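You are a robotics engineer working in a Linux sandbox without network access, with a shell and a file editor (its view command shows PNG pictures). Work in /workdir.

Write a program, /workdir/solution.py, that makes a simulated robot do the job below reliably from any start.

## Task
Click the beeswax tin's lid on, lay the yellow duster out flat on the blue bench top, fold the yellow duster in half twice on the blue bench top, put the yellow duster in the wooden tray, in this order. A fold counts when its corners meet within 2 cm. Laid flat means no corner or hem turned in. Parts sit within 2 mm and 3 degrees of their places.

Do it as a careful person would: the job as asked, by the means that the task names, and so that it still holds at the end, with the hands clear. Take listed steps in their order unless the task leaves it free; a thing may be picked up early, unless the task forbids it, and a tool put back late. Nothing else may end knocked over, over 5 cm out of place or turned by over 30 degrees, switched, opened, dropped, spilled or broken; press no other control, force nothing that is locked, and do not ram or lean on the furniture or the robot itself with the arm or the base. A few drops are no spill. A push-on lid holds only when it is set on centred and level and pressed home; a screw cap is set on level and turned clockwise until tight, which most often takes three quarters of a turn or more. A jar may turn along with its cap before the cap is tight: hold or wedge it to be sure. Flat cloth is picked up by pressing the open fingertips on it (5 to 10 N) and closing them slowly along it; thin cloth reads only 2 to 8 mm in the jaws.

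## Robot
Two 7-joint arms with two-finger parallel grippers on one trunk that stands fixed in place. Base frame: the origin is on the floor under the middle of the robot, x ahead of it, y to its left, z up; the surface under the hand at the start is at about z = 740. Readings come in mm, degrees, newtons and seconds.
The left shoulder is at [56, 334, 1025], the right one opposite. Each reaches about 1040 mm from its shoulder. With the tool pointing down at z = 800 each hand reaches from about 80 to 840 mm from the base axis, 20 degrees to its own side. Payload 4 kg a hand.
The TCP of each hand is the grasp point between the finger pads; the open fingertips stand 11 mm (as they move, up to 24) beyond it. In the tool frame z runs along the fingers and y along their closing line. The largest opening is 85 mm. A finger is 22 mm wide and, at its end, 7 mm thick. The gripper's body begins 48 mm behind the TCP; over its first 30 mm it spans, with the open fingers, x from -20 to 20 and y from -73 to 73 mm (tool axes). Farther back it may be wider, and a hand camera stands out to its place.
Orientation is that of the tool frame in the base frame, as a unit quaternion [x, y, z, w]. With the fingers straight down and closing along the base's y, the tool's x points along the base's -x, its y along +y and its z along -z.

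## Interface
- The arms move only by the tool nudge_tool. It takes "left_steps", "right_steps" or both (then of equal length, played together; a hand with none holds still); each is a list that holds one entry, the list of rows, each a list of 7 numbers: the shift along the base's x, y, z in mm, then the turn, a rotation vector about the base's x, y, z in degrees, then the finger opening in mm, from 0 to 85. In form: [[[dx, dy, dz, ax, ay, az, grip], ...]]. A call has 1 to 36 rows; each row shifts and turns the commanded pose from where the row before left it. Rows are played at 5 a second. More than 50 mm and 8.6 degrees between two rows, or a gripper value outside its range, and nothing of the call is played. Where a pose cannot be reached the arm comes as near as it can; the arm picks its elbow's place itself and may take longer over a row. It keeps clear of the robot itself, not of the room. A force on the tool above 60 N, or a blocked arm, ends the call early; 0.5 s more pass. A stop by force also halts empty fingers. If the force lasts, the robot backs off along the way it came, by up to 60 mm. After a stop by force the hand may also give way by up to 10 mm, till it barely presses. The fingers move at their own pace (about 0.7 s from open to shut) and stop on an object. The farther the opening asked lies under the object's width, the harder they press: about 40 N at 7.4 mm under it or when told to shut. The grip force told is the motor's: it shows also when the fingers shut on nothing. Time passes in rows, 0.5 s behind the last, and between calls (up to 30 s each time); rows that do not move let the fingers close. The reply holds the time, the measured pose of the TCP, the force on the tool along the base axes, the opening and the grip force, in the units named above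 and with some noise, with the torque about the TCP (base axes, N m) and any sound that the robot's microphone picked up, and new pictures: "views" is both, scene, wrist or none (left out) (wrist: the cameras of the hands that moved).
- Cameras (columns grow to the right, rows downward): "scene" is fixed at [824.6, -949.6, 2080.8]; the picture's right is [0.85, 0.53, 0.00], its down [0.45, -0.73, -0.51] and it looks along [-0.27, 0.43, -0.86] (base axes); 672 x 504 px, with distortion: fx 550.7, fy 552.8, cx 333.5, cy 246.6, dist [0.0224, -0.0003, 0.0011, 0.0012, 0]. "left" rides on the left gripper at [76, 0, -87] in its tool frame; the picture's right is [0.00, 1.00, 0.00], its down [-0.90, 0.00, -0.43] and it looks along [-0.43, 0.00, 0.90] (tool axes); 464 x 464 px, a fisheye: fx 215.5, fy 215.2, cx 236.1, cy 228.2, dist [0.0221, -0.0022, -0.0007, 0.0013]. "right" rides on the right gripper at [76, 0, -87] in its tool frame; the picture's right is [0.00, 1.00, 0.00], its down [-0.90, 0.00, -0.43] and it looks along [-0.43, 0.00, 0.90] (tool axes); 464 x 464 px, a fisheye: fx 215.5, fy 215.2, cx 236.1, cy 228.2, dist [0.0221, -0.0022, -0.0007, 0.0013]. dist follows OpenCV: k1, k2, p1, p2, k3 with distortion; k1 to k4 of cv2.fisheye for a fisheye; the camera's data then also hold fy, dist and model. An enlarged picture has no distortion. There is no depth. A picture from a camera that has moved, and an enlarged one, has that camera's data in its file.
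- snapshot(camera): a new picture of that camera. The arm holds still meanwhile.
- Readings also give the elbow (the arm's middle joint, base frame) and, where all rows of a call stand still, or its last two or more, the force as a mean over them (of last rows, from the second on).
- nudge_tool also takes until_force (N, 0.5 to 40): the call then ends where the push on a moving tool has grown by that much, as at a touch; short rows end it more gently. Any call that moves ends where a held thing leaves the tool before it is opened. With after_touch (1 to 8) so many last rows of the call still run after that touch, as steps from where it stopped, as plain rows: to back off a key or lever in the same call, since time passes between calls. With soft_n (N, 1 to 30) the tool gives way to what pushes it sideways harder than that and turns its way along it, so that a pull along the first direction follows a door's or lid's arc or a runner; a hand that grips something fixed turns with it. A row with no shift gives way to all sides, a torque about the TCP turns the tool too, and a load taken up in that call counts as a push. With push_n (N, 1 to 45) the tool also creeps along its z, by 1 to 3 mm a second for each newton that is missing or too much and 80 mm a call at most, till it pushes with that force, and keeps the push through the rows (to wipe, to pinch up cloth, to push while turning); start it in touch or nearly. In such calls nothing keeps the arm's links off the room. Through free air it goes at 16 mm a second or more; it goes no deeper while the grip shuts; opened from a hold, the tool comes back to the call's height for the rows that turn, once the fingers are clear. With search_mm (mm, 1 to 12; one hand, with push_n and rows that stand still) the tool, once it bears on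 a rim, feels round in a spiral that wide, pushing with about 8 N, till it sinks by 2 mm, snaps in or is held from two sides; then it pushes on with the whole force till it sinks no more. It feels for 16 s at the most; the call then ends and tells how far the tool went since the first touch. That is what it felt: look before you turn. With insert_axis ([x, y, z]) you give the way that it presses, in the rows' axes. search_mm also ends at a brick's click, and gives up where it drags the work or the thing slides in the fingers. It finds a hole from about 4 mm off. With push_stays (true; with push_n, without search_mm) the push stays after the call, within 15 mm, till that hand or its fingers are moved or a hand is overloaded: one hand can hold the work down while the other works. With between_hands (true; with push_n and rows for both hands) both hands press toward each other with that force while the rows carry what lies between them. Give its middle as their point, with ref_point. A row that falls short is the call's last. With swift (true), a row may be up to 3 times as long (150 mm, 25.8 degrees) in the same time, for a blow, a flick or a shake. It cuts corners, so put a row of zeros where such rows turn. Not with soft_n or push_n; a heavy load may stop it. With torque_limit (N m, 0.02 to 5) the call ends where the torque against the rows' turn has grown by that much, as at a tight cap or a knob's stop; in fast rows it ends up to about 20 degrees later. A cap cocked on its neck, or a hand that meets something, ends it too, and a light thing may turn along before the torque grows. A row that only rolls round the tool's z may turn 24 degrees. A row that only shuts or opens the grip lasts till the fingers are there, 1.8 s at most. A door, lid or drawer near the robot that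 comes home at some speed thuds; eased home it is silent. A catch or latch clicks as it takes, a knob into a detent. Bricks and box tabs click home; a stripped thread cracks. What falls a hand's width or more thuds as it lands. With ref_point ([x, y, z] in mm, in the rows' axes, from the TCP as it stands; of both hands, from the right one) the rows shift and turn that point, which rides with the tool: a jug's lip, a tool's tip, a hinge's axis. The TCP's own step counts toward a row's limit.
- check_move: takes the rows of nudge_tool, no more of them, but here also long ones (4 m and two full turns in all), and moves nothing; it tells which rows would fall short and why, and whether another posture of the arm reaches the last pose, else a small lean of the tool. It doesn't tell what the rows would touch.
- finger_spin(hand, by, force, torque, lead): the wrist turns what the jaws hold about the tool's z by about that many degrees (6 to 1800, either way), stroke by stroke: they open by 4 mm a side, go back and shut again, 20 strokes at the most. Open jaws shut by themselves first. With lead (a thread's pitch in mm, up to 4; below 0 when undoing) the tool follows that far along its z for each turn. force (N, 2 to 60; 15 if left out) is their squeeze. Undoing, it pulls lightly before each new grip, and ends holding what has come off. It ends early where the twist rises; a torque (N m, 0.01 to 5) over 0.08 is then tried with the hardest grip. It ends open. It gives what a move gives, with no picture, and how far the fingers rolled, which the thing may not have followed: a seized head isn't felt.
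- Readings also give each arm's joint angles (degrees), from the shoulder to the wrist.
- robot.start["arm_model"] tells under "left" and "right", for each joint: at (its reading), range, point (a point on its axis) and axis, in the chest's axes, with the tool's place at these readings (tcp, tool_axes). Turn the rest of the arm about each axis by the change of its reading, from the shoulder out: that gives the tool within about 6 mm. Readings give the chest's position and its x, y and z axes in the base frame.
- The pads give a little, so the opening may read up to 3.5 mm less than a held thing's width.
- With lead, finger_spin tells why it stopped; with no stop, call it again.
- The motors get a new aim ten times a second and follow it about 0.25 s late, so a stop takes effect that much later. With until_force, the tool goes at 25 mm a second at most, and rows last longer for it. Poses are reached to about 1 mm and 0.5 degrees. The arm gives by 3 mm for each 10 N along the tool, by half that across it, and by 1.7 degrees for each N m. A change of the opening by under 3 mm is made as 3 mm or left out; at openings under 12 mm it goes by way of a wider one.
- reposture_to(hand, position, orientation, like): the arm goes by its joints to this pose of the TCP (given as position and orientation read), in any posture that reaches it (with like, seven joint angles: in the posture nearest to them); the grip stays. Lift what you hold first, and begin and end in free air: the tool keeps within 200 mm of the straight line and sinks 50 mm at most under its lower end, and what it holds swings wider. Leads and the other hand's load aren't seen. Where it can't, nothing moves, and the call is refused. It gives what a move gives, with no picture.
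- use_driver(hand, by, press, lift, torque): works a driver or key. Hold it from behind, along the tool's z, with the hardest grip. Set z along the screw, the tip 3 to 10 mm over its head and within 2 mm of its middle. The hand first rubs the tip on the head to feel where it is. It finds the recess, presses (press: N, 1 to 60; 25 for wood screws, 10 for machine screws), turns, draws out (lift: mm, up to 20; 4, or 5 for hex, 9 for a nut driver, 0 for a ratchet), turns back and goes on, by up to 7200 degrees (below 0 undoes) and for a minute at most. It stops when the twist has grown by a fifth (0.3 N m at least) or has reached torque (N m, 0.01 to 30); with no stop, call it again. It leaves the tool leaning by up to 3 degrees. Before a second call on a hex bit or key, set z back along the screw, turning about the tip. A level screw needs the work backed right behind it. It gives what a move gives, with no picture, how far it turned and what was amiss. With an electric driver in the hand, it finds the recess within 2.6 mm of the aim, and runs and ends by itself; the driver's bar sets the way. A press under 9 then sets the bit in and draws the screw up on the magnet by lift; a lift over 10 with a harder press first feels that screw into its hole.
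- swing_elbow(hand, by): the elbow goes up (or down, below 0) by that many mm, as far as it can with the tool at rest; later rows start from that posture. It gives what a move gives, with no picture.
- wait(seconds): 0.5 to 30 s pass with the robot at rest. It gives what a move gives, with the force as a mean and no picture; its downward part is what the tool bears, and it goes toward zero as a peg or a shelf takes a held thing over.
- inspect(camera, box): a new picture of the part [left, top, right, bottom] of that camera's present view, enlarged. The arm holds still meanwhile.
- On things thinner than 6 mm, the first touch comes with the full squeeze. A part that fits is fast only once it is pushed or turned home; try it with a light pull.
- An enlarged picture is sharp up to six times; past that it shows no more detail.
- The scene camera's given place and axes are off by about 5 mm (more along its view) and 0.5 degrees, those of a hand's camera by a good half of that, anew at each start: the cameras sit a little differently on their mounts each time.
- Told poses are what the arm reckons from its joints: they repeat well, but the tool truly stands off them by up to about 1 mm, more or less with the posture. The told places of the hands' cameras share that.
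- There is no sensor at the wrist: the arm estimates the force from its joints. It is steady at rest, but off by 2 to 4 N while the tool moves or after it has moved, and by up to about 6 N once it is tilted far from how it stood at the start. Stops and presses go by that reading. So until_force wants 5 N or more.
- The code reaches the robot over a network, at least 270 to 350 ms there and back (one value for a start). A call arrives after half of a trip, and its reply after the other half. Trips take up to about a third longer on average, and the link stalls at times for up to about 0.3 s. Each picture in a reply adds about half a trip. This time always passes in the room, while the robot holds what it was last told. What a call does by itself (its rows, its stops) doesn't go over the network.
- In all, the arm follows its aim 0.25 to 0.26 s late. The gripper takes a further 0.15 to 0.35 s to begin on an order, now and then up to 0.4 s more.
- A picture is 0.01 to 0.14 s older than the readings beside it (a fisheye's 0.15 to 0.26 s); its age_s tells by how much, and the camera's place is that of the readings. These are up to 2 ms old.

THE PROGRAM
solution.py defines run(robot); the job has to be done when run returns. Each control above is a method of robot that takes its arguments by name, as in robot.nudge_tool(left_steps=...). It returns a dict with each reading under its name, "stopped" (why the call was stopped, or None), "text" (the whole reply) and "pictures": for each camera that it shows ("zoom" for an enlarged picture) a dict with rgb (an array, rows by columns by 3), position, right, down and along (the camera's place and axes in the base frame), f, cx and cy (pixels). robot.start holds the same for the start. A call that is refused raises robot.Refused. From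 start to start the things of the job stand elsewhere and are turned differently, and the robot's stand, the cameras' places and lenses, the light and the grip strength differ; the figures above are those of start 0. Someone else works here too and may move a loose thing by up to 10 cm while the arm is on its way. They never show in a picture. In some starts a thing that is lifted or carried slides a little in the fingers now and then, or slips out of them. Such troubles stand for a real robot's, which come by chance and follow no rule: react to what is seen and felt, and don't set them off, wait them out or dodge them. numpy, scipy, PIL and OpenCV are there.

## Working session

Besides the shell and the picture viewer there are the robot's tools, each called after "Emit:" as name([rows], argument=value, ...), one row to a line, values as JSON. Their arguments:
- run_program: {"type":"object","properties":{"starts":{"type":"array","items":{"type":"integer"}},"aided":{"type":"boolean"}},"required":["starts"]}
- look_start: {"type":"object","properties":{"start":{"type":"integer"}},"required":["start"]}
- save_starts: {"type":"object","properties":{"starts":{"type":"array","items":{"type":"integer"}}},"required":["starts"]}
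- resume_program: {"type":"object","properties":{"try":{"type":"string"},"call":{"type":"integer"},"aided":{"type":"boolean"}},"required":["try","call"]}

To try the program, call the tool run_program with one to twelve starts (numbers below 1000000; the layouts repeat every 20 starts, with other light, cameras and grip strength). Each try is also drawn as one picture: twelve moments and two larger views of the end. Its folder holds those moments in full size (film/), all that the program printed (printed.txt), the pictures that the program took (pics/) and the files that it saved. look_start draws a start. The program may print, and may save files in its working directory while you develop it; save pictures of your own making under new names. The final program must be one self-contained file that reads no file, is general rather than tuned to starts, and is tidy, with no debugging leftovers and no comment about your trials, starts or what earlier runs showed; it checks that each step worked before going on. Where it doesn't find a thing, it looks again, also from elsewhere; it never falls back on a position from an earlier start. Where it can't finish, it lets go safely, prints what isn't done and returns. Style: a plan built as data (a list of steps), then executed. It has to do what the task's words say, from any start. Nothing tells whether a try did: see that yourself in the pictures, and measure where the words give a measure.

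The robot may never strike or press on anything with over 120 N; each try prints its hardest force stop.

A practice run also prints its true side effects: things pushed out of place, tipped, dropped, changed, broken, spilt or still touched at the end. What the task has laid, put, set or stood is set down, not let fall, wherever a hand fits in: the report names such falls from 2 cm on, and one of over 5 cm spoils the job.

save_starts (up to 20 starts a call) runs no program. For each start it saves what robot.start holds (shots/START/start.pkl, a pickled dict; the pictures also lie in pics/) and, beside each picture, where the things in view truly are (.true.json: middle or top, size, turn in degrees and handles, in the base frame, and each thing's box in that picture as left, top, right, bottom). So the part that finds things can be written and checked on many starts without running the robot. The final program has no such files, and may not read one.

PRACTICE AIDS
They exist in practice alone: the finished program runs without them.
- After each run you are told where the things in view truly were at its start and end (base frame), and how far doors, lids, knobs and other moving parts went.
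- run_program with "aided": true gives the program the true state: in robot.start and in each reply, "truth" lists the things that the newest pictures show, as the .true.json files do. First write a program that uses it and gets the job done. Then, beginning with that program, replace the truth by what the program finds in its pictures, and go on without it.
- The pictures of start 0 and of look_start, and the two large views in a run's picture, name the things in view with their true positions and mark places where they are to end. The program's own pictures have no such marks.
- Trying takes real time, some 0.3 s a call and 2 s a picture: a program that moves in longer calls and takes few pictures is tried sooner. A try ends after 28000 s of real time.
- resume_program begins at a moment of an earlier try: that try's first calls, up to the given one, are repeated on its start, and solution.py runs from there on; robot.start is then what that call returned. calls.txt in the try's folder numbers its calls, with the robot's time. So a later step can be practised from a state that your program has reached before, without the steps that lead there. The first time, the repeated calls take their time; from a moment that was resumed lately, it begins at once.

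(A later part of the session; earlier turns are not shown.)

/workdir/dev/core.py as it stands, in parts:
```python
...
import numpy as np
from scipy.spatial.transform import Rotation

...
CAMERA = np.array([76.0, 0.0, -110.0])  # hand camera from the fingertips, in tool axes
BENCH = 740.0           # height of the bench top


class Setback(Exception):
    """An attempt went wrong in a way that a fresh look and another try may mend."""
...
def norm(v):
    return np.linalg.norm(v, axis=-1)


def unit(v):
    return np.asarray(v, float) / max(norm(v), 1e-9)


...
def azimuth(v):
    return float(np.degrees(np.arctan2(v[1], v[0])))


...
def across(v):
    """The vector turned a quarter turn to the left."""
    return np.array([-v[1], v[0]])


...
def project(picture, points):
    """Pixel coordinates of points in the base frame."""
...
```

```bash
cd /workdir/dev; cat > see.py <<'E'
class TopView:
    """A picture redrawn as a map of a level plane, with columns along x and rows along y."""

    def __init__(self, picture, low, high, step=1.0, height=0.0):
        self.low, self.step = np.asarray(low, float), step
        x, y = np.meshgrid(*(np.arange(a, b, step) for a, b in zip(low, high)))
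        points = np.dstack([x, y, np.full(x.shape, BENCH + height)])
        pixels = project(picture, points).astype(np.float32)
        rows, columns = picture["rgb"].shape[:2]
        self.points = points[..., :2]
        self.seen = np.all((pixels > 1) & (pixels < [columns - 2, rows - 2]), axis=-1)
        if picture.get("model") == "fisheye":
            from_middle = pixels - [picture["cx"], picture["cy"]]
            self.seen &= (norm(from_middle) < 215) & (from_middle[..., 1] < 24)
        self.rgb = cv2.remap(cv2.GaussianBlur(picture["rgb"], (0, 0), 0.7), pixels, None, cv2.INTER_LINEAR)
        hue, saturation, value = cv2.split(cv2.cvtColor(self.rgb, cv2.COLOR_RGB2HSV))
        red, green, blue = cv2.split(self.rgb.astype(np.float32) + 1)
        self.blue = (hue > 82) & (hue < 118) & (saturation > 35) & (value > 25)
        self.yellow = (hue > 13) & (hue < 38) & (saturation > 125) & (value > 40)
        self.warmth = (red - blue) / (red + blue)
        self.redness = (red - green) / (red + green + blue)

    def place(self, pixels):
        return self.low + self.step * np.asarray(pixels, float)

    def read(self, layer, points):
        pixels = np.round((points - self.low) / self.step).astype(int)
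        pixels = np.clip(pixels, 0, [layer.shape[1] - 1, layer.shape[0] - 1])
        return layer[pixels[..., 1], pixels[..., 0]]

    def depth(self, mask):
        """How far each place lies inside a mask."""
        return cv2.distanceTransform(mask.astype(np.uint8), cv2.DIST_L2, 5) * self.step

    def grown(self, mask, by):
        return self.depth(~mask) <= by if by > 0 else self.depth(mask) > -by

    def cloth(self):
        """The duster's mask: the largest yellow patch with its hem."""
        solid = self.grown(self.grown(self.yellow, -3), 3)
        body = largest(self.grown(solid, 7)) & solid
        return filled(largest(self.grown(body, 11) & (self.warmth > 0.3)))


def largest(mask):
    count, labels, stats, _ = cv2.connectedComponentsWithStats(mask.astype(np.uint8))
    return labels == 1 + np.argmax(stats[1:, cv2.CC_STAT_AREA]) if count > 1 else mask


def contours(mask):
    found, _ = cv2.findContours(mask.astype(np.uint8), cv2.RETR_EXTERNAL, cv2.CHAIN_APPROX_NONE)
    return [contour[:, 0] for contour in found]


def filled(mask):
    return cv2.fillPoly(np.zeros(mask.shape, np.uint8), contours(mask), 1) > 0 if mask.any() else mask


class Duster:
    """The duster as one view from above shows it. Its outline runs anticlockwise."""

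    SPACING = 4.0

    def __init__(self, view):
        self.view, self.mask = view, view.cloth()
        self.area = self.mask.sum() * view.step ** 2
        if self.area < 8000:
            raise Setback("the duster is not in view")
        self.centre = view.points[self.mask].mean(axis=0)
        contour = ndimage.gaussian_filter1d(view.place(contours(self.mask)[0][::-1]), 1.5, axis=0, mode="wrap")
        travel = np.r_[0, np.cumsum(norm(np.diff(contour, axis=0)))]
        self.outline = contour[np.searchsorted(travel, np.arange(0, travel[-1], self.SPACING))]
        red = self.mask & (view.redness > np.median(view.redness[self.mask]) + 0.11)
        self.hemmed = ndimage.median_filter(view.read(view.grown(red, 4.5), self.outline), 5, mode="wrap")
        self.inner_hem = red & view.grown(self.mask, -11)
        self.from_inner_hem = view.depth(~self.inner_hem)

    def stretch(self, first, count):
        return (first + np.arange(count)) % len(self.outline)

    def hems(self, shortest):
        """Straight lengths of hem on the outline, as pairs of ends, the longest first."""
        runs = []
        for first in np.flatnonzero(self.hemmed):
            count = int(shortest / self.SPACING)
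            while count < len(self.outline) / 2 and self.is_straight_hem(self.stretch(first, count + 1)):
                count += 1
            if count > int(shortest / self.SPACING):
                runs.append(self.stretch(first, count))
        taken, ends = np.zeros(len(self.outline), bool), []
        for run in sorted(runs, key=lambda run: -norm(self.outline[run[0]] - self.outline[run[-1]])):
            if taken[run].mean() < 0.5:
                taken[run] = True
                middle, way = fit_line(self.outline[run[3:-3]])
                ends.append([middle + way * ((self.outline[i] - middle) @ way) for i in (run[0], run[-1])])
        return ends

    def is_straight_hem(self, run):
        points = self.outline[run] - self.outline[run[0]]
        bow = points @ across(unit(points[-1]))
        return self.hemmed[run].all() and np.abs(bow).max() < 4 + 0.025 * norm(points[-1])

    def tips(self):
        """The outline's points that stick out: place, way inward, and whether each is a hemmed corner."""
        ahead, behind = (np.roll(self.outline, shift, axis=0) - self.outline for shift in (-9, 9))
        angles = np.degrees(np.arctan2(behind[:, 1], behind[:, 0]) - np.arctan2(ahead[:, 1], ahead[:, 0])) % 360
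        sharpest = (angles == ndimage.minimum_filter1d(angles, 13, mode="wrap")) & (angles < 150)
        return [(self.outline[i], unit(unit(ahead[i]) + unit(behind[i])),
                 bool(self.hemmed[self.stretch(i - 9, 19)].all() and 65 < angles[i] < 115))
                for i in np.flatnonzero(sharpest)]

    def corners(self):
        """The four corners of the rectangle that the outline comes nearest to, anticlockwise."""
        box = cv2.boxPoints(cv2.minAreaRect(self.outline.astype(np.float32)))
        box = box[np.argsort([azimuth(corner - self.centre) for corner in box])]
        return np.array([self.outline[np.argmax(self.outline @ unit(unit(corner - box[i - 1]) + unit(corner - box[i - 3])))]
                         for i, corner in enumerate(box)])

    def lies_flat(self):
        corners = self.corners()
        sides = norm(corners - np.roll(corners, 1, axis=0))
        diagonals = norm(corners[:2] - corners[2:])
        return (sides.min() > 0.94 * DUSTER and diagonals.min() > 0.955 * DUSTER * 2 ** 0.5
                and self.area > 0.94 * DUSTER ** 2 and self.hemmed.mean() > 0.96
                and self.inner_hem.sum() * self.view.step ** 2 < 25)


def fit_line(points):
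    middle = points.mean(axis=0)
    way = np.linalg.svd(points - middle, full_matrices=False)[2][0]
    return middle, way * np.sign(way @ (points[-1] - points[0]))


class Bench:
    """A map of where the bench top is bare, kept up from every picture of the hand cameras."""

    LOW, HIGH, STEP = (150.0, -800.0), (1110.0, 800.0), 4.0

    def __init__(self):
        self.view = self.bare = self.room = self.front = None

    def update(self, picture):
        view = self.view = TopView(picture, self.LOW, self.HIGH, self.STEP)
        if self.bare is None:
            self.bare, self.known = np.zeros((2, *view.seen.shape), bool)
        cloth = view.grown(view.cloth(), 8) if view.yellow.sum() * self.STEP ** 2 > 8000 else np.zeros_like(view.seen)
        fresh = view.seen & ~cloth
        self.bare[fresh] = view.grown(view.grown(view.blue, 8), -8)[fresh]
        self.known |= fresh
        top = largest(self.bare)
        nearest = view.points[0, top.argmax(axis=1), 0][top.sum(axis=1) > 20]
        self.front = float(np.percentile(nearest, 20))
        x = view.points[..., 0]
        on_top = (x >= self.front) & (x < self.front + BENCH_DEPTH)
        self.room = view.depth((self.bare | (~self.known & (abs(view.points[..., 1]) < 300))) & on_top)

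    def clearance(self, points):
        return self.view.read(self.room, points)


E
python3 - <<'E'
s=open('/workdir/dev/core.py').read()
s=s.replace("from scipy.spatial.transform import Rotation","from scipy import ndimage\nfrom scipy.spatial.transform import Rotation")
s=s.replace("BENCH = 740.0           # height of the bench top\n","BENCH = 740.0           # height of the bench top\nBENCH_DEPTH = 570.0     # how far back from its front edge it may be used\nDUSTER = 332.0          # length of the duster's side\n")
open('/workdir/dev/core.py','w').write(s)
E
cat > draw.py <<'E'
def draw(D,marks=()):
    v=D.view; im=v.rgb.copy(); px=lambda p:tuple(int(a) for a in np.round((np.asarray(p)[:2]-v.low)/v.step))
    im[D.inner_hem]=(255,0,255)
    for p,h in zip(D.outline,D.hemmed): cv2.circle(im,px(p),1,(0,255,0) if h else (0,0,255),-1)
    for a,b in D.hems(140):
        n=across(unit(b-a))*-8; cv2.line(im,px(a+n),px(b+n),(255,255,255),2)
    for p,i,c in D.tips(): cv2.line(im,px(p),px(p-i*20),(255,0,0) if c else (0,0,0),3)
    for p,q in marks: cv2.line(im,px(p),px(q),(0,0,0),2); cv2.circle(im,px(q),5,(0,0,0),2)
    im=np.ascontiguousarray(im.transpose(1,0,2)[::-1,::-1])
    c=D.corners(); cv2.putText(im,f'{D.area/DUSTER**2:.2f} {D.hemmed.mean():.2f} {D.lies_flat()} '+' '.join(f'{a:.0f}' for a in norm(c-np.roll(c,1,0))),(5,im.shape[0]-8),0,0.7,(255,255,255),2)
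    return im
E
cat > t1.py <<'E'
import pickle,glob,time,sys
exec(open('core.py').read()+open('see.py').read()+open('draw.py').read())
ims=[]
fs=[f'../runs/006_start{s}/{n}.pkl' for s in (0,3,7) for n in ('x01_heap','x03_tri','x05_flat')]+['../runs/009_start7/x003_flat.pkl']
for f in fs:
    try: o=pickle.load(open(f,'rb'))
    except Exception as e: continue
    p,T=o[:2]; c=np.array(T['yellow duster']['centre'][:2]); t=time.time()
    D=Duster(TopView(p,c-300,c+300)); im=draw(D); print(f,time.time()-t); ims.append(cv2.resize(im,(450,450),interpolation=cv2.INTER_AREA))
while len(ims)%4: ims.append(ims[0]*0)
cv2.imwrite('s.png',np.vstack([np.hstack(ims[i:i+4]) for i in range(0,len(ims),4)])[...,::-1])
E
rm -f s.png; python3 t1.py
```

```text
../runs/006_start0/x01_heap.pkl 0.16382074356079102
../runs/006_start0/x03_tri.pkl 0.11150121688842773
../runs/006_start0/x05_flat.pkl 0.09935569763183594
../runs/006_start3/x01_heap.pkl 0.10036945343017578
../runs/006_start3/x03_tri.pkl 0.09784674644470215
../runs/006_start3/x05_flat.pkl 0.11210131645202637
../runs/006_start7/x01_heap.pkl 0.1201629638671875
../runs/006_start7/x03_tri.pkl 0.1209261417388916
../runs/006_start7/x05_flat.pkl 0.11699724197387695
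../runs/009_start7/x003_flat.pkl 0.07918977737426758
```

View /workdir/dev/s.png

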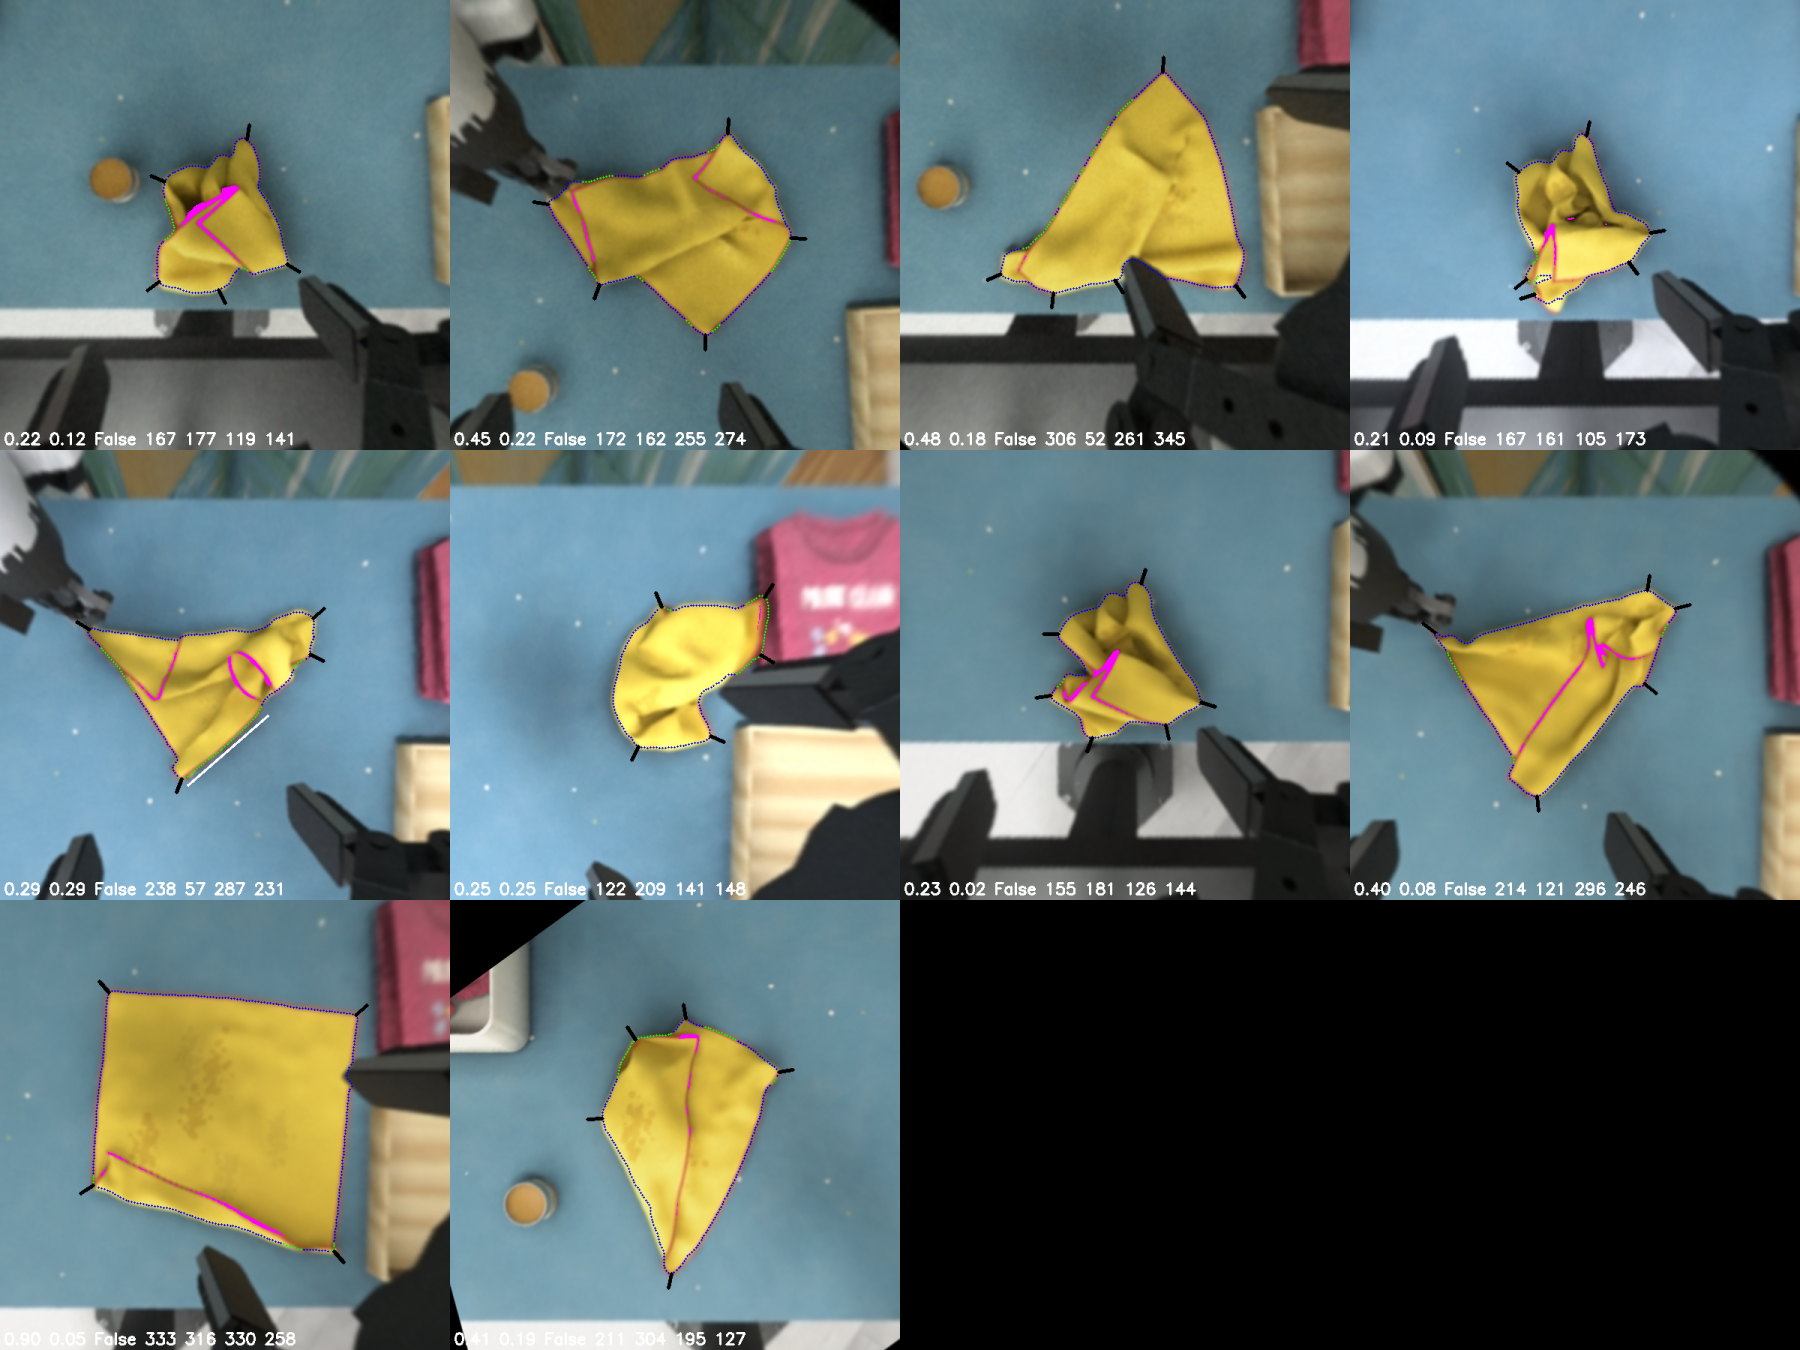

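```bash
cd /workdir/dev; python3 - <<'E'
import pickle,numpy as np,cv2
for n in ('x001_press','x009_press','x012_free'):
    p=pickle.load(open(f'../runs/011_start7/{n}.pkl','rb'))[0]['rgb']; h=cv2.cvtColor(p,cv2.COLOR_RGB2HSV).astype(int)
    y=(h[...,0]>20)&(h[...,0]<35)&(h[...,1]>140); r=(h[...,0]<6)&(h[...,1]>140); b=(h[...,0]>90)&(h[...,0]<110)&(h[...,1]>60)
    print([np.median(p[m],0) for m in (y,r,b)])
E
python3 - <<'E'
s=open('/workdir/dev/see.py').read()
a=s.index("        red, green, blue = cv2.split"); b=s.index("    def place")
s=s[:a]+'''        self.blue = (hue > 82) & (hue < 118) & (saturation > 35) & (value > 25)
        self.yellow = (hue > 13) & (hue < 38) & (saturation > 125) & (value > 40)

'''+s[b:]
a=s.index("    def cloth(self)"); b=s.index("def largest")
s=s[:a]+'''    def cloth(self):
        """Masks of the duster (the largest yellow patch with its hem) and of its red hem."""
        solid = self.grown(self.grown(self.yellow, -3), 3)
        body = largest(self.grown(solid, 7)) & solid
        around = self.grown(body, 60) & self.blue
        if not body.any() or not around.any():
            return body, body
        yellow, blue = np.median(self.rgb[body], axis=0), np.median(self.rgb[around], axis=0)
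        shares = self.rgb @ np.linalg.pinv([yellow, blue, yellow * HEM_TINT])
        shares /= np.maximum(shares.sum(axis=-1, keepdims=True), 0.2)
        mask = filled(largest(self.grown(body, 11) & (shares[..., 1] < 0.5) & (shares[..., 0] + shares[..., 2] > 0.3)))
        return mask, mask & (shares[..., 2] > 0.3)


'''+s[b:]
s=s.replace("self.view, self.mask = view, view.cloth()","self.view = view\n        self.mask, red = view.cloth()")
s=s.replace("        red = self.mask & (view.redness > np.median(view.redness[self.mask]) + 0.11)\n","")
s=s.replace("view.grown(view.cloth(), 8)","view.grown(view.cloth()[0], 8)")
s=s.replace("cv2.GaussianBlur(picture[\"rgb\"], (0, 0), 0.7)","cv2.GaussianBlur(picture[\"rgb\"], (0, 0), 0.5)")
open('/workdir/dev/see.py','w').write(s)
s=open('/workdir/dev/core.py').read()
s=s.replace("DUSTER = 332.0          # length of the duster's side\n","DUSTER = 332.0          # length of the duster's side\nHEM_TINT = np.array([0.88, 0.37, 0.95])  # colour of its hem, as shares of its yellow\n")
open('/workdir/dev/core.py','w').write(s)
E
rm s.png; python3 t1.py >/dev/null
```

```text
[array([242., 207.,  77.]), array([164.,  65.,  55.]), array([ 69.,  93., 102.])]
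[array([254., 227.,  85.]), array([172.,  71.,  62.]), array([133., 178., 197.])]
[array([253., 232.,  86.]), array([191.,  78.,  67.]), array([112., 151., 167.])]
```

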